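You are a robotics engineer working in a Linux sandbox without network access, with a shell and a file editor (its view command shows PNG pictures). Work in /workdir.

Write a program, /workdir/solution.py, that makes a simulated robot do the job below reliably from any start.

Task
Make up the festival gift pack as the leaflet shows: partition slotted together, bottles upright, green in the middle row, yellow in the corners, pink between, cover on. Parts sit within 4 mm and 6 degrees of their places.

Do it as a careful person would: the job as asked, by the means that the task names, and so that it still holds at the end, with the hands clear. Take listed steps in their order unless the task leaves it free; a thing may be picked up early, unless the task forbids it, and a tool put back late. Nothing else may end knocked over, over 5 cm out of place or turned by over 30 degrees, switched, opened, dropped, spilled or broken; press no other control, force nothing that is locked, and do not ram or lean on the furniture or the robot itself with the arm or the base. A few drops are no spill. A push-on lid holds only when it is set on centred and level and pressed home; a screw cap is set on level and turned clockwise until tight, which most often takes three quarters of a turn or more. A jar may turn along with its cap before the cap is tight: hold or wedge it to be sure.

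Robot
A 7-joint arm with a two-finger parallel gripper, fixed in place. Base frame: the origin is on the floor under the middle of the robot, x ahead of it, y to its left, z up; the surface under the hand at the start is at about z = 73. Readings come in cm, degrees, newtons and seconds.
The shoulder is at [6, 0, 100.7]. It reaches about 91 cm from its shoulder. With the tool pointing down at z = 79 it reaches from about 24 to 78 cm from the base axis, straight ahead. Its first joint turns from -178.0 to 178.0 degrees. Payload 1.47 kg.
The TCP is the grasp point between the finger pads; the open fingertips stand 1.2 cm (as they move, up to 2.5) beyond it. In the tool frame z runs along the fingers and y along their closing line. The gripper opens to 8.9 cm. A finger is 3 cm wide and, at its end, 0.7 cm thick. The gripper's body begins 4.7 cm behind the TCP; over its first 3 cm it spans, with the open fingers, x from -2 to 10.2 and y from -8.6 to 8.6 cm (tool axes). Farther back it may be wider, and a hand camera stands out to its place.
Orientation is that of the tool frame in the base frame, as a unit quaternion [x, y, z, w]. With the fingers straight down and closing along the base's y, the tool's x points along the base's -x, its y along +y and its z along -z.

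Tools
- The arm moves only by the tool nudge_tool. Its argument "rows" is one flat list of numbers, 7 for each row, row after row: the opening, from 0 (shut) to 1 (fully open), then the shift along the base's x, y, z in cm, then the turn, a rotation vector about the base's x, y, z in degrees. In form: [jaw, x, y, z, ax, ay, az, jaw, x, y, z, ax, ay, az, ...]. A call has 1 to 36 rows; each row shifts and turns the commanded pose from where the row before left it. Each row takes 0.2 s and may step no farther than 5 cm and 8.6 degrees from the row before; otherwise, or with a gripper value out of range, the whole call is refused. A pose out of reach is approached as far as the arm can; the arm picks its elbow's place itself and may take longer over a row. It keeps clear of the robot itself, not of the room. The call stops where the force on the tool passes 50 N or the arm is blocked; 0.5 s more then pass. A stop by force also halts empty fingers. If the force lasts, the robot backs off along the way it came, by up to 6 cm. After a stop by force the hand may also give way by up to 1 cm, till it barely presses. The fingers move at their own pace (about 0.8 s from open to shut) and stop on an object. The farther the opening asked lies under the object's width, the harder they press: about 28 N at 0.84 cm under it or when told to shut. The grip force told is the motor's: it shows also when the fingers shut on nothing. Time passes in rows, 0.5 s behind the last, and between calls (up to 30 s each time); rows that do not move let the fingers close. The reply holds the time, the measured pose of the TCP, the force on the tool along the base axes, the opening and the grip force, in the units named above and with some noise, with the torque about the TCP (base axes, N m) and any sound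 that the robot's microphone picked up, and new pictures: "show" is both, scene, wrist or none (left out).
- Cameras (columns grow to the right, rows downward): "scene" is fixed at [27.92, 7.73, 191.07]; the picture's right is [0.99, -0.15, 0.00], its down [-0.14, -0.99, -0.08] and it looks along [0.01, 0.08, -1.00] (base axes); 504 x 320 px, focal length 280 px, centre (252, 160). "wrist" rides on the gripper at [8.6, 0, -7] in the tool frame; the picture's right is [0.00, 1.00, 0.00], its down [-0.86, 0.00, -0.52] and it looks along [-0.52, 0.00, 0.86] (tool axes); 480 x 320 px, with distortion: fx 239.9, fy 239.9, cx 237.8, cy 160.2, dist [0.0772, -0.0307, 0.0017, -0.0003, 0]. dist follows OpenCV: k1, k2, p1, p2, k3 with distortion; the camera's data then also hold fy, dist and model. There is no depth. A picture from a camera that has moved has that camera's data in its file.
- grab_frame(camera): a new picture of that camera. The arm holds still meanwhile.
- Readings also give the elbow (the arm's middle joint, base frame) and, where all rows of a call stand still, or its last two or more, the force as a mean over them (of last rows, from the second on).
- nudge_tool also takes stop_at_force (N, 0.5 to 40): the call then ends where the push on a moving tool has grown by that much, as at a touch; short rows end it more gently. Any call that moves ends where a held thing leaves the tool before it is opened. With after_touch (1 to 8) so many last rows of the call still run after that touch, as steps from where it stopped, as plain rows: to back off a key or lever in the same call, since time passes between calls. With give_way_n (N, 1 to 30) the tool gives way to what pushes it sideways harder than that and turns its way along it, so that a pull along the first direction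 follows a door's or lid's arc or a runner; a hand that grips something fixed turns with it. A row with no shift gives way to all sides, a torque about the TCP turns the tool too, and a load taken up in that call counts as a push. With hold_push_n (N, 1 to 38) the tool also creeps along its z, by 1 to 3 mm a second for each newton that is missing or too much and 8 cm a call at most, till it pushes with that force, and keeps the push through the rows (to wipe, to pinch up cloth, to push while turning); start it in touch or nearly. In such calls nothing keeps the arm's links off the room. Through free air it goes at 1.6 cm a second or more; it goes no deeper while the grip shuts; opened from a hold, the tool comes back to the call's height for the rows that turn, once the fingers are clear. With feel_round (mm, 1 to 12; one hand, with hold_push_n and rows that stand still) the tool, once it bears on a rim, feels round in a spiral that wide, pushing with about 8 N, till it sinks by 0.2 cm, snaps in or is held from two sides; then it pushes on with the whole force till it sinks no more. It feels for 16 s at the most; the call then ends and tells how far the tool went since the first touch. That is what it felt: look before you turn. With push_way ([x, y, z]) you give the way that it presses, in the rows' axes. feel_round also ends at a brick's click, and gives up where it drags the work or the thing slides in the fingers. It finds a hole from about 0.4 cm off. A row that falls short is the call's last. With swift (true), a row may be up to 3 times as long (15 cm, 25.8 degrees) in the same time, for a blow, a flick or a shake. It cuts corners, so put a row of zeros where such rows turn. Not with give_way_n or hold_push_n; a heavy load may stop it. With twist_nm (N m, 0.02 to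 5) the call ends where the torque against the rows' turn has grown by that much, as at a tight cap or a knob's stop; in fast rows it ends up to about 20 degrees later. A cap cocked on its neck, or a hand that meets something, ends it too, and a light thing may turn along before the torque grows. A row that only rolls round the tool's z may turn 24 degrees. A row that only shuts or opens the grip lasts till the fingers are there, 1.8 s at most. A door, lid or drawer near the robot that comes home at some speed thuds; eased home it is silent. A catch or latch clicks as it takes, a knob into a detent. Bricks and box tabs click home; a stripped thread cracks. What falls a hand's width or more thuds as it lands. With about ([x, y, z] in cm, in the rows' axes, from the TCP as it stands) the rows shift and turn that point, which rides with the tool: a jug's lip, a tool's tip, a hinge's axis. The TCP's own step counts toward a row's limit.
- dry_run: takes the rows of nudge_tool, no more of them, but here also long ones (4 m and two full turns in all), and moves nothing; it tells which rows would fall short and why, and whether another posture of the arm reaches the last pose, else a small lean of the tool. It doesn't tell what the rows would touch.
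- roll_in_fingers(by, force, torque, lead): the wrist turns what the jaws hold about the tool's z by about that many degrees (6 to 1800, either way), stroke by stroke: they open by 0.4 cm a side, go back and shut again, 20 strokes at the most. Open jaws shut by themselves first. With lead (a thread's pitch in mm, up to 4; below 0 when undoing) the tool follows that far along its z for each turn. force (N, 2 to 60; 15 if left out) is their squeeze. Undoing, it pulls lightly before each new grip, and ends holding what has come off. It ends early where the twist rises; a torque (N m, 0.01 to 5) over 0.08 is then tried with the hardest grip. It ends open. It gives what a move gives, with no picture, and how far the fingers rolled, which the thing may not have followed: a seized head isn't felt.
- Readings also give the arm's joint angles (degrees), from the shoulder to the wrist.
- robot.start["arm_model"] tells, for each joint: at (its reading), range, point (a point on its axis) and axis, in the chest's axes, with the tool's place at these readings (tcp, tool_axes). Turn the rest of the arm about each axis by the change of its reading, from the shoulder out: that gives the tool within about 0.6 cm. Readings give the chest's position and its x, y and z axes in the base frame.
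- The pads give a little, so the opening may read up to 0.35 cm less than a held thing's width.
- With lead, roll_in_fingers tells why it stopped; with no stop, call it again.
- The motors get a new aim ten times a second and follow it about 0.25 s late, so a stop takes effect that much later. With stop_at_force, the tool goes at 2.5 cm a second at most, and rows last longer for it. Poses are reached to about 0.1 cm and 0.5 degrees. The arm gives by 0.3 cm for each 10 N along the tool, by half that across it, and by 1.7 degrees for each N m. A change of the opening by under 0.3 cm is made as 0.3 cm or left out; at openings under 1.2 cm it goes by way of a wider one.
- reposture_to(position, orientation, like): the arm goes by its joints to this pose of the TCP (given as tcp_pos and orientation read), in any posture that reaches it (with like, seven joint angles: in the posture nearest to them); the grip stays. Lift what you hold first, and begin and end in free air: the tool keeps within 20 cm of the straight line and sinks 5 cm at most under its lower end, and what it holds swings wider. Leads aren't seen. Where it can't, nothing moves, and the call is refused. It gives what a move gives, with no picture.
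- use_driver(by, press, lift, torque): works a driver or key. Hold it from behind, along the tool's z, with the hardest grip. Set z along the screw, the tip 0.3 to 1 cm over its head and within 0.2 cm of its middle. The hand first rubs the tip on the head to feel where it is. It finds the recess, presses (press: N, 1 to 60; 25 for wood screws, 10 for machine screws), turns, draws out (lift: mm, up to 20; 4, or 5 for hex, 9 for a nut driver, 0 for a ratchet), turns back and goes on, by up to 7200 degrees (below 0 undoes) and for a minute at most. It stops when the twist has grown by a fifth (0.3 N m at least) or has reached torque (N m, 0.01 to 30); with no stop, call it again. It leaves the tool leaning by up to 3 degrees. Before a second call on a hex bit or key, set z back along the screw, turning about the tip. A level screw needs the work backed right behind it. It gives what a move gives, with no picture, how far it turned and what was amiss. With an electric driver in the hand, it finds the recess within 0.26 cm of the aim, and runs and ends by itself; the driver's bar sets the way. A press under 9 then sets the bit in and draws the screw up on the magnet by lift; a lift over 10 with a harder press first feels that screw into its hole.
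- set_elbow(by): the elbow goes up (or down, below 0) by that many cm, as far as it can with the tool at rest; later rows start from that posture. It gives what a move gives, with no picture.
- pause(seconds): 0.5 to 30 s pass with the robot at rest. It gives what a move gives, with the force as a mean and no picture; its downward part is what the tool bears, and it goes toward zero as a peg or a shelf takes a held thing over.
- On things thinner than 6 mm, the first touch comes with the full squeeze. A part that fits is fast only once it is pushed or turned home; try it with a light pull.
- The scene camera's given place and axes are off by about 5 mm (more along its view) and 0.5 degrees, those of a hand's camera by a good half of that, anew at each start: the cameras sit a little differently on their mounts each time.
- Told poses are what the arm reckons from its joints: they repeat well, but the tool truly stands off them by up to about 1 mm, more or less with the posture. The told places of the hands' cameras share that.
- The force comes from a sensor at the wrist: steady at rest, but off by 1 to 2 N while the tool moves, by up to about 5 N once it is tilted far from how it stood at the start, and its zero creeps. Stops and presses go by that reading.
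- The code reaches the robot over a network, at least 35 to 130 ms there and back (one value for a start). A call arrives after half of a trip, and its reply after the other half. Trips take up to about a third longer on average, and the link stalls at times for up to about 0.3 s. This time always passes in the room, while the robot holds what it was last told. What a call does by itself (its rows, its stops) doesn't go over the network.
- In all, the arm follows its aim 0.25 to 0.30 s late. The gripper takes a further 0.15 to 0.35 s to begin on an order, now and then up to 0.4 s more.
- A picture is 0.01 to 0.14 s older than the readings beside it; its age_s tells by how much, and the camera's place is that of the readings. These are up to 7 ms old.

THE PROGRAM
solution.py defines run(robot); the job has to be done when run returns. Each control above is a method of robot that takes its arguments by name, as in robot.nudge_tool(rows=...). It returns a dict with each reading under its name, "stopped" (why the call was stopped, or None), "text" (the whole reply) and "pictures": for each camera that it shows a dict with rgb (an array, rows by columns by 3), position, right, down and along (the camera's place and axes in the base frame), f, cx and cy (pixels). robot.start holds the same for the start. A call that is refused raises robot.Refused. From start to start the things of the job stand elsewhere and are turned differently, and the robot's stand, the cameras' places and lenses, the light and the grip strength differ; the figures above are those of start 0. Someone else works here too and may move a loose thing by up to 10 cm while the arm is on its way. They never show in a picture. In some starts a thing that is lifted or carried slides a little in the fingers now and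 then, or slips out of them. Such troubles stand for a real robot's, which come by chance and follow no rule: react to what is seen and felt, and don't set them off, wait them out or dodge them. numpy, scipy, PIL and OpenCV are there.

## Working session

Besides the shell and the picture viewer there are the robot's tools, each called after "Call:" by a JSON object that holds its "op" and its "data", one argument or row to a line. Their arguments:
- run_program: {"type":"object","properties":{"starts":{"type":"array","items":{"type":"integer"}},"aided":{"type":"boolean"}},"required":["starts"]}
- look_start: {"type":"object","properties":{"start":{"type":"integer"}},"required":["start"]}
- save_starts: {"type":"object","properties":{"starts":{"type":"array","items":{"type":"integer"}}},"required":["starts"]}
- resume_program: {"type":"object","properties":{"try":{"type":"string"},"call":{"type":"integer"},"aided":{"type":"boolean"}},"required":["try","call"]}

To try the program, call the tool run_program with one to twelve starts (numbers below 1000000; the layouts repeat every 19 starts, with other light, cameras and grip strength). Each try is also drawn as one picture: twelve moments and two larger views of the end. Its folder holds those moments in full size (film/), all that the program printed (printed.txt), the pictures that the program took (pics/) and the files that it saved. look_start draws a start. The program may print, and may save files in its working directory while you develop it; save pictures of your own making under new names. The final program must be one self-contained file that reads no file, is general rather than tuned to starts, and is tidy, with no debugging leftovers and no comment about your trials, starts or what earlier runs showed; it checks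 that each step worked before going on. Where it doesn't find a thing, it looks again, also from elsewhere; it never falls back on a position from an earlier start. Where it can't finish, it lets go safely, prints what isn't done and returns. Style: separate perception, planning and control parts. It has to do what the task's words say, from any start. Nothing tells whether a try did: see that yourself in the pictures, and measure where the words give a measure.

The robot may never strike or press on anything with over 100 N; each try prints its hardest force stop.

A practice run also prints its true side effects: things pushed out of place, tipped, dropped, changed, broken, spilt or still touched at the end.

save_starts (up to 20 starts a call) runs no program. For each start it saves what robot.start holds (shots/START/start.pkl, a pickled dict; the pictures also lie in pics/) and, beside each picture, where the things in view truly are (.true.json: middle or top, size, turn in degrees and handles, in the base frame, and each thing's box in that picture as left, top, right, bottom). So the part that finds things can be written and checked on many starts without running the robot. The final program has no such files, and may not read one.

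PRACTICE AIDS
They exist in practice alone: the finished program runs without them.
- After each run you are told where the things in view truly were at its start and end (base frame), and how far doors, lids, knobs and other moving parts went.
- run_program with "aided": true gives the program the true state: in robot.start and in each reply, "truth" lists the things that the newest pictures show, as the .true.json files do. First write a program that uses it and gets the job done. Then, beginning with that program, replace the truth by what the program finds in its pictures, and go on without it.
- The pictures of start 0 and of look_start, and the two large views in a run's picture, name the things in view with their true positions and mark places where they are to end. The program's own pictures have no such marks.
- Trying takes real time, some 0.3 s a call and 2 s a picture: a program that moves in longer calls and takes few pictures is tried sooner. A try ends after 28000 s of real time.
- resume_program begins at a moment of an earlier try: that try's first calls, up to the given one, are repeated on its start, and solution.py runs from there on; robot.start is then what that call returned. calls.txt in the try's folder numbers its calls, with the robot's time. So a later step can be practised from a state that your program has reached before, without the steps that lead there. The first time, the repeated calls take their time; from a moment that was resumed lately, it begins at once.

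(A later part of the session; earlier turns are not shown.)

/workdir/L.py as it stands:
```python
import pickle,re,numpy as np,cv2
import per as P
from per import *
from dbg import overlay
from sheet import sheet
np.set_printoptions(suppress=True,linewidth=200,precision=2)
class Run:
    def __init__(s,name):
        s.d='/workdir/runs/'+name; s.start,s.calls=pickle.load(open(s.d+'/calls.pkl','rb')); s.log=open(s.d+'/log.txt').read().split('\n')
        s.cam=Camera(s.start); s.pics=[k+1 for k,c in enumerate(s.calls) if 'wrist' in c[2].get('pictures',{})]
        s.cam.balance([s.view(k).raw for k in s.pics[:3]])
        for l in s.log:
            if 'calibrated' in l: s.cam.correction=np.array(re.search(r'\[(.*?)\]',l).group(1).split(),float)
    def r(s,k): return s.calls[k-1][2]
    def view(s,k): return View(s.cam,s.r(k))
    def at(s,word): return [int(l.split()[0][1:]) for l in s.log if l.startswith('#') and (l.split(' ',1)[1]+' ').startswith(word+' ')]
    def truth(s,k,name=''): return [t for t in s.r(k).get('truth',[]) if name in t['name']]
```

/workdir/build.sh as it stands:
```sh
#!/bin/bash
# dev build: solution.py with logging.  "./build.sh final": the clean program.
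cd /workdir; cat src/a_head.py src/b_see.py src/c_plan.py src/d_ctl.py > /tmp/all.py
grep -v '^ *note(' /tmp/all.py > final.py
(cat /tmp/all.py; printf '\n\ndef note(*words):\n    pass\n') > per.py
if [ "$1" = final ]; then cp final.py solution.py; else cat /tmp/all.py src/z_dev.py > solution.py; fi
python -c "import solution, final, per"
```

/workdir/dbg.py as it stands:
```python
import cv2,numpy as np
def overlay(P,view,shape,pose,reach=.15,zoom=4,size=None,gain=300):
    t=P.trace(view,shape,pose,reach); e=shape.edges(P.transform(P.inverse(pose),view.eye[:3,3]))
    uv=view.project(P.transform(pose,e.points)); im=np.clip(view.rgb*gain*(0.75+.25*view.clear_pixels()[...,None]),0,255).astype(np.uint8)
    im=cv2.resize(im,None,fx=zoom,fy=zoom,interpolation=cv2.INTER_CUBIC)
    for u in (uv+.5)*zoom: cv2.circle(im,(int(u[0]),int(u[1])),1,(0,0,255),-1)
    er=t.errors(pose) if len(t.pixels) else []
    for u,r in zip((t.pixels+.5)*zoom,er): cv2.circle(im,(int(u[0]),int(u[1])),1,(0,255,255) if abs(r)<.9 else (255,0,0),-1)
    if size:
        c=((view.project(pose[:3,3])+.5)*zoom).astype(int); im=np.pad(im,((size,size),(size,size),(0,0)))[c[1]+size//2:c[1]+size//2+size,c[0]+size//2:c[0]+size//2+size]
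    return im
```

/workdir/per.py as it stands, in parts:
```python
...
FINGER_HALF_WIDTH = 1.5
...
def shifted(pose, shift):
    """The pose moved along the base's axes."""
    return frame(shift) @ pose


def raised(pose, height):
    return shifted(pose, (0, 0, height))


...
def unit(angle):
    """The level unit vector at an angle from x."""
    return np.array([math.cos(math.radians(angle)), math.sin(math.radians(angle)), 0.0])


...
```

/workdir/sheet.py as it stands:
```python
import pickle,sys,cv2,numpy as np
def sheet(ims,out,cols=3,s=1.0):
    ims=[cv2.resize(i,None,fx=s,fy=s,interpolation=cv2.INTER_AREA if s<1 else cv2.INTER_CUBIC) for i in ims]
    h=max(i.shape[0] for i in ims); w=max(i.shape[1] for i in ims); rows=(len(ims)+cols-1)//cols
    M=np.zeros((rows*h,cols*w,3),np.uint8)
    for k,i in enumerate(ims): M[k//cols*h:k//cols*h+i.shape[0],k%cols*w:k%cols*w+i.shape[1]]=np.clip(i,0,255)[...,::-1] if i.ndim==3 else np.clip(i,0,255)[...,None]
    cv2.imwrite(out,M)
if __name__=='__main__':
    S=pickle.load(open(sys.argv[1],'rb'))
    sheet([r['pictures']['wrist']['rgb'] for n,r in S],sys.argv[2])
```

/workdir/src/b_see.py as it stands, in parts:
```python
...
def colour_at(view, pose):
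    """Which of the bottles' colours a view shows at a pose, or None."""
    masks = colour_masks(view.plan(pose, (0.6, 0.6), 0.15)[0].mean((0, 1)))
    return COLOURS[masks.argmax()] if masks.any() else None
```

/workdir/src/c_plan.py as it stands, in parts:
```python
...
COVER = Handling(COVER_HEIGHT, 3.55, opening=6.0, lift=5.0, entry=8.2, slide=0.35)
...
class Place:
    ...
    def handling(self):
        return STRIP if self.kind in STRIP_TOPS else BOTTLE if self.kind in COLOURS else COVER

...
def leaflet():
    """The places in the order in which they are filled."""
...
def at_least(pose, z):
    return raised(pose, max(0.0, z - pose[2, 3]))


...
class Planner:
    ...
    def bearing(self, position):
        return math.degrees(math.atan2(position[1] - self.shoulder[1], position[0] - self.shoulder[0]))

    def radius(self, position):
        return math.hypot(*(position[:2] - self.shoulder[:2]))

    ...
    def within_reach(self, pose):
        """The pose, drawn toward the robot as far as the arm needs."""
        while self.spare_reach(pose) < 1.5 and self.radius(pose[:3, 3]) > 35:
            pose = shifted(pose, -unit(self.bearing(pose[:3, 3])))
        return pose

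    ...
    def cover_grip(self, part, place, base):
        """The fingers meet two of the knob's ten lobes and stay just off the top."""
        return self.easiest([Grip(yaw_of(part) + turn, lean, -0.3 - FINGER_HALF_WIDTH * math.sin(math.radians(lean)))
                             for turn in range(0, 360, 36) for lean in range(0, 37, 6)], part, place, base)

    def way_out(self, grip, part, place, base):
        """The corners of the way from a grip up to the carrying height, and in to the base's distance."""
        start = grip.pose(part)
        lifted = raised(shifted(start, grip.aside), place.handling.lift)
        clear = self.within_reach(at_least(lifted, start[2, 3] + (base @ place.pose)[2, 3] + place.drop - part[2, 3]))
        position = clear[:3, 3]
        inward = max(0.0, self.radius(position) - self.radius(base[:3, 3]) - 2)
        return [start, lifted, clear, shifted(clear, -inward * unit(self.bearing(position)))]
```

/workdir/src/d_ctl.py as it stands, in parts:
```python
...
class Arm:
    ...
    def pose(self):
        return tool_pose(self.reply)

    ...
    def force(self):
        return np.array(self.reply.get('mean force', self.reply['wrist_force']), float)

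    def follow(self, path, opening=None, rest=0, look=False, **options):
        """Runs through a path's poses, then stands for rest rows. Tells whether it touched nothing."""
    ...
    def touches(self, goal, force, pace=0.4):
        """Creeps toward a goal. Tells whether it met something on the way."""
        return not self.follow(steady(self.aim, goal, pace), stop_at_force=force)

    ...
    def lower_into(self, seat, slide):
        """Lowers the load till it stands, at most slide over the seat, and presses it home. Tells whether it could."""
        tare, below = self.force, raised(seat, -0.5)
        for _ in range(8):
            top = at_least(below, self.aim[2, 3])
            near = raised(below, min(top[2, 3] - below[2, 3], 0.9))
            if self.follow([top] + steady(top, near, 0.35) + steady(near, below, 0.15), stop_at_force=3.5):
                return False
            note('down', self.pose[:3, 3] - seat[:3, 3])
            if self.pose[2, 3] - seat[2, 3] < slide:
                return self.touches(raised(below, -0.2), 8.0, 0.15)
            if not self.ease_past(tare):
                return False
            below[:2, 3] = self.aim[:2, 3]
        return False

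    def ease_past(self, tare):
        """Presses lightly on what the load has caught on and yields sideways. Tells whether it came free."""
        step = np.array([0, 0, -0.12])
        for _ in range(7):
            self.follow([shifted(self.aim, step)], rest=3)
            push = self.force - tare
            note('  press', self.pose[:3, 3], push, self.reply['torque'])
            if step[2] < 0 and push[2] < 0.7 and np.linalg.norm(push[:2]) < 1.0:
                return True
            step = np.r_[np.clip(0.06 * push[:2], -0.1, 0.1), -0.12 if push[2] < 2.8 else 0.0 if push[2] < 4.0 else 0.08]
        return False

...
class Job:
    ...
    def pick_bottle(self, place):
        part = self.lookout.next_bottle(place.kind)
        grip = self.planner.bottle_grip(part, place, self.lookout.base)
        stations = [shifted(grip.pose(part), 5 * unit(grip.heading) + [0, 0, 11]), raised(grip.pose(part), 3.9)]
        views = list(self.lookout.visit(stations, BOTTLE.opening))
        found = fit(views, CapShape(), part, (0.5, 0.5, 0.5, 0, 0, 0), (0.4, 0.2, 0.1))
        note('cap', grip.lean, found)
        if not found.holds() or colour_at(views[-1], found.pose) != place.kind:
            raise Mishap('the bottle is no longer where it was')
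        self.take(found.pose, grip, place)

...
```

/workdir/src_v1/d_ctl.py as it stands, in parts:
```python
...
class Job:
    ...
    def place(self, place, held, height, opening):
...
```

View /workdir/v/a.png

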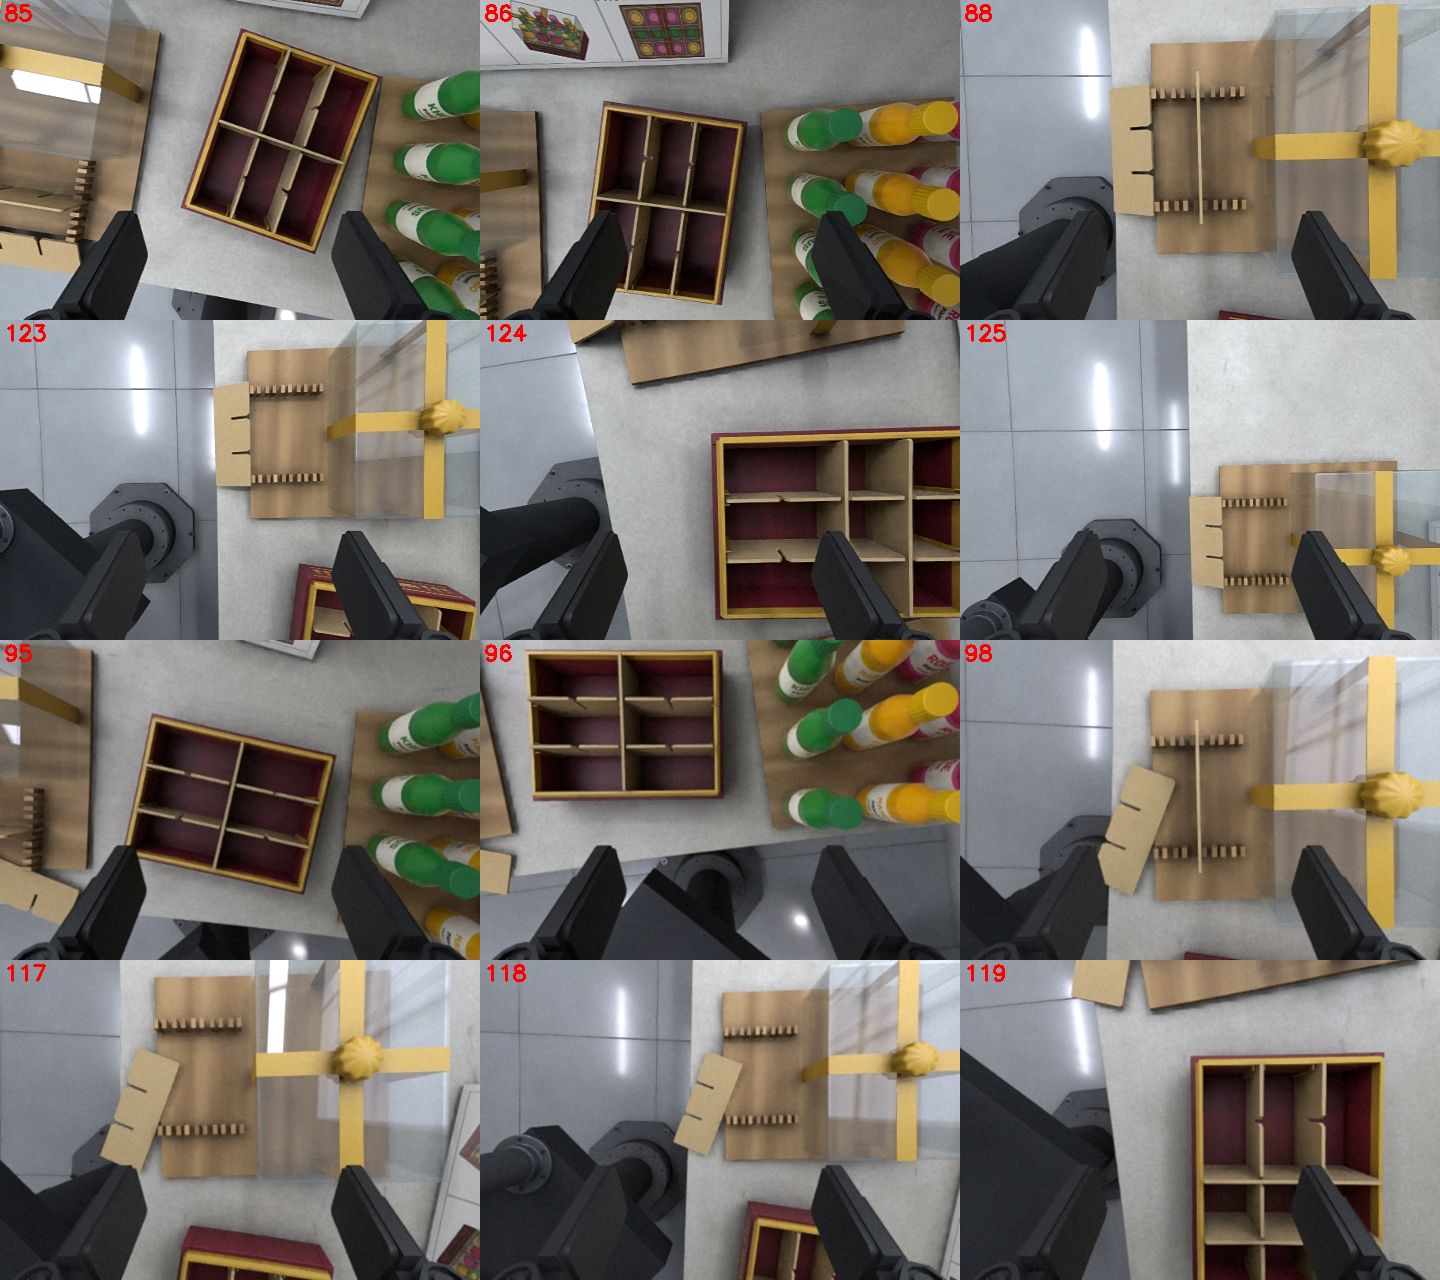

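```bash
cd /workdir && grep -E ' cap |MISHAP' runs/015_start2/log.txt | cut -c1-150 | tail -18; python - <<'E'
from L import *
R=Run('015_start2')
k=281
print(R.truth(k,'yellow'))
ims=[]
for kk in (280,281):
    v=R.view(kk); ims.append(cv2.resize(np.clip(v.rgb*320,0,255).astype(np.uint8),None,fx=1.5,fy=1.5))
sheet(ims,'v/a.png',2,1)
E
```

```text
#191 cap 0 [[ 42.89 -39.88  86.29] yaw -0.0 tilt 0.0 sup 0.98 n 118 sd [0.01 0.01 0.02 0.   0.   0.  ]]
#206 cap 0 [[ 50.34 -39.75  86.28] yaw -0.0 tilt 0.0 sup 0.97 n 116 sd [0.01 0.01 0.02 0.   0.   0.  ]]
#221 cap 0 [[ 33.85 -43.02  86.29] yaw -0.0 tilt 0.0 sup 0.96 n 116 sd [0.01 0.01 0.02 0.   0.   0.  ]]
#236 cap 0 [[ 48.7  -30.52  86.37] yaw -0.0 tilt 0.0 sup 0.94 n 113 sd [0.01 0.01 0.02 0.   0.   0.  ]]
#251 cap 0 [[ 56.11 -28.94  86.31] yaw -0.0 tilt 0.0 sup 0.92 n 113 sd [0.01 0.01 0.02 0.   0.   0.  ]]
#266 cap 0 [[ 41.25 -32.08  86.27] yaw -0.0 tilt 0.0 sup 0.93 n 112 sd [0.01 0.01 0.02 0.   0.   0.  ]]
#281 cap 0 [[ 33.81 -33.65  86.3 ] yaw -0.0 tilt 0.0 sup 0.94 n 114 sd [0.01 0.01 0.02 0.   0.   0.  ]]
#281 MISHAP the bottle is no longer where it was
#295 cap 0 [[ 33.81 -33.63  86.29] yaw -0.0 tilt 0.0 sup 0.93 n 113 sd [0.01 0.01 0.02 0.   0.   0.  ]]
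#295 MISHAP the bottle is no longer where it was
#309 cap 0 [[ 33.81 -33.65  86.32] yaw -0.0 tilt 0.0 sup 0.92 n 112 sd [0.01 0.01 0.02 0.   0.   0.  ]]
#309 MISHAP the bottle is no longer where it was
#323 cap 0 [[ 33.8  -33.64  86.29] yaw -0.0 tilt 0.0 sup 0.91 n 109 sd [0.01 0.01 0.02 0.   0.   0.  ]]
#323 MISHAP the bottle is no longer where it was
#337 cap 0 [[ 33.8  -33.62  86.29] yaw -0.0 tilt 0.0 sup 0.92 n 112 sd [0.01 0.01 0.02 0.   0.   0.  ]]
#337 MISHAP the bottle is no longer where it was
#351 cap 0 [[ 33.81 -33.64  86.3 ] yaw -0.0 tilt 0.0 sup 0.87 n 108 sd [0.01 0.01 0.02 0.   0.   0.  ]]
#351 MISHAP the bottle is no longer where it was
[]
```

View /workdir/v/a.png

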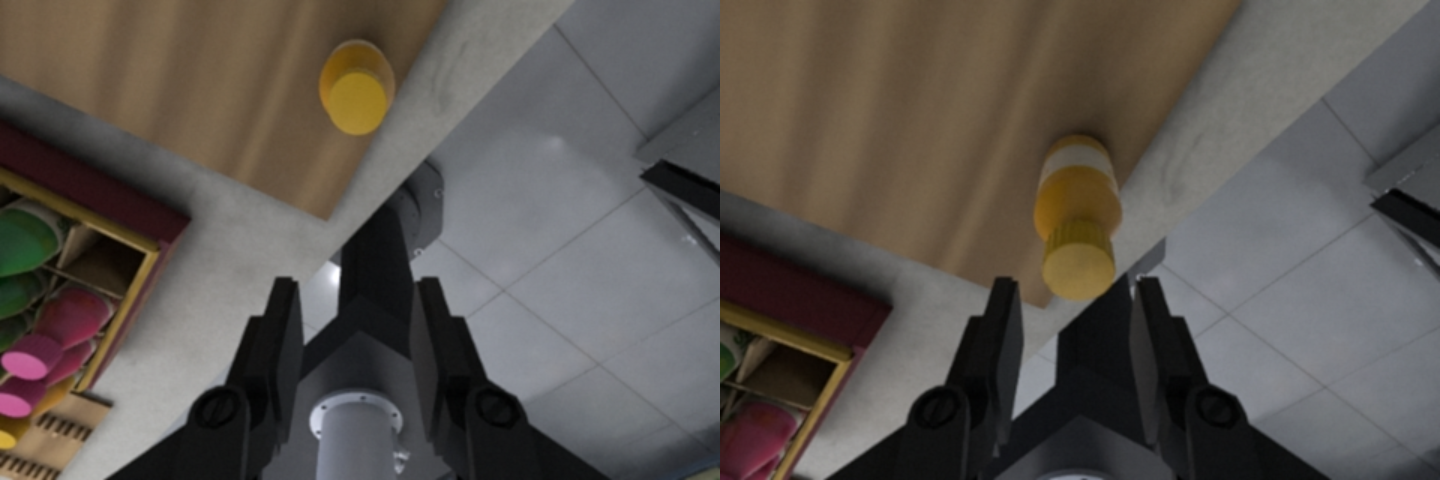

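```bash
cd /workdir && python - <<'E'
import re
p='src/d_ctl.py'; s=open(p).read()
s=s.replace("""colour_at(views[-1], found.pose) != place.kind:""","""place.kind not in [colour_at(view, found.pose) for view in views]:""")
s=s.replace("""                return self.touches(raised(below, -0.2), 8.0, 0.15)
""","""                return self.press(raised(below, -0.2), tare)
""")
s=s.replace('''    def ease_past(self, tare):''','''    def press(self, goal, tare):
        """Presses the load down lightly, and eases off again. Tells whether it was borne."""
        if self.touches(goal, 7.0, 0.15):
            return True
        borne = self.force[2] - tare[2] > 3.0
        self.follow([raised(self.aim, self.pose[2, 3] - self.aim[2, 3])])
        return borne

    def ease_past(self, tare):''')
open(p,'w').write(s)
p='src/c_plan.py'; s=open(p).read()
s=s.replace("lean, -0.3 - FINGER_HALF_WIDTH","lean, -0.45 - FINGER_HALF_WIDTH")
open(p,'w').write(s)
E
ls shots shots/0 shots/0/pics; python - <<'E'
import cv2,glob
from sheet import sheet
ims=[cv2.cvtColor(cv2.imread(glob.glob(f'/workdir/shots/{k}/pics/*scene.png')[0]),cv2.COLOR_BGR2RGB) for k in range(12)]
sheet(ims,'/workdir/v/a.png',3,1)
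E
```

```text
shots:
0
1
10
11
12
13
14
15
16
17
18
2
3
4
5
6
7
8
9

shots/0:
pics
start.pkl

shots/0/pics:
000_scene.json
000_scene.png
000_scene.true.json
000_wrist.json
000_wrist.png
000_wrist.true.json
```

View /workdir/v/a.png

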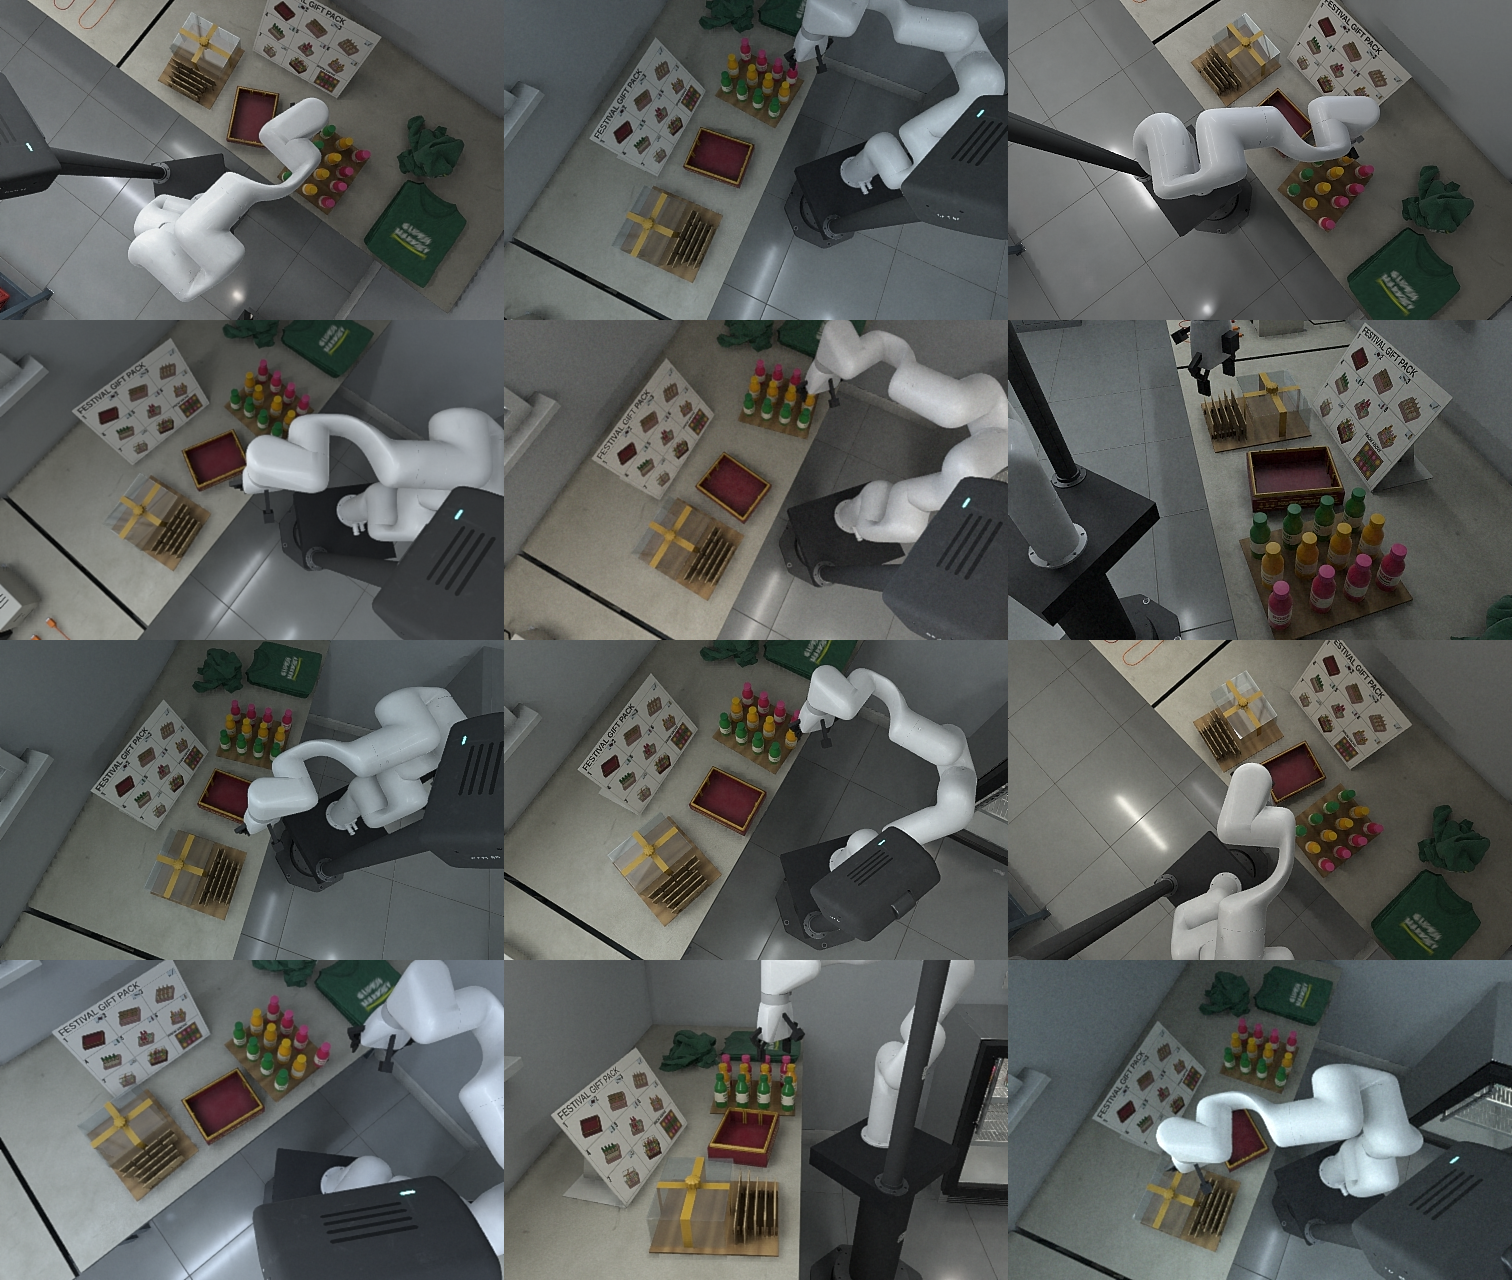

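```bash
cd /workdir && python - <<'E'
p='src/c_plan.py'; s=open(p).read()
old=s[s.index("    def way_out("):]
new='''    def way_out(self, grip, part, place, base):
        """The corners of the way from a grip up to the carrying height; the wide cover also comes in, past the leaflet."""
        start = grip.pose(part)
        lifted = raised(shifted(start, grip.aside), place.handling.lift)
        clear = self.within_reach(at_least(lifted, start[2, 3] + (base @ place.pose)[2, 3] + place.drop - part[2, 3]))
        position = clear[:3, 3]
        inward = max(0.0, self.radius(position) - self.radius(base[:3, 3]) - 4) if place.handling is COVER else 0.0
        return [start, lifted, clear, shifted(clear, -inward * unit(self.bearing(position)))]


'''
s=s.replace(old,new); open(p,'w').write(s)
E
tail -c 300 src/b_see.py | od -c | tail -3; ./build.sh
```

```text
0000420       i   f       m   a   s   k   s   .   a   n   y   (   )    
0000440   e   l   s   e       N   o   n   e  \n  \n  \n
0000454
```

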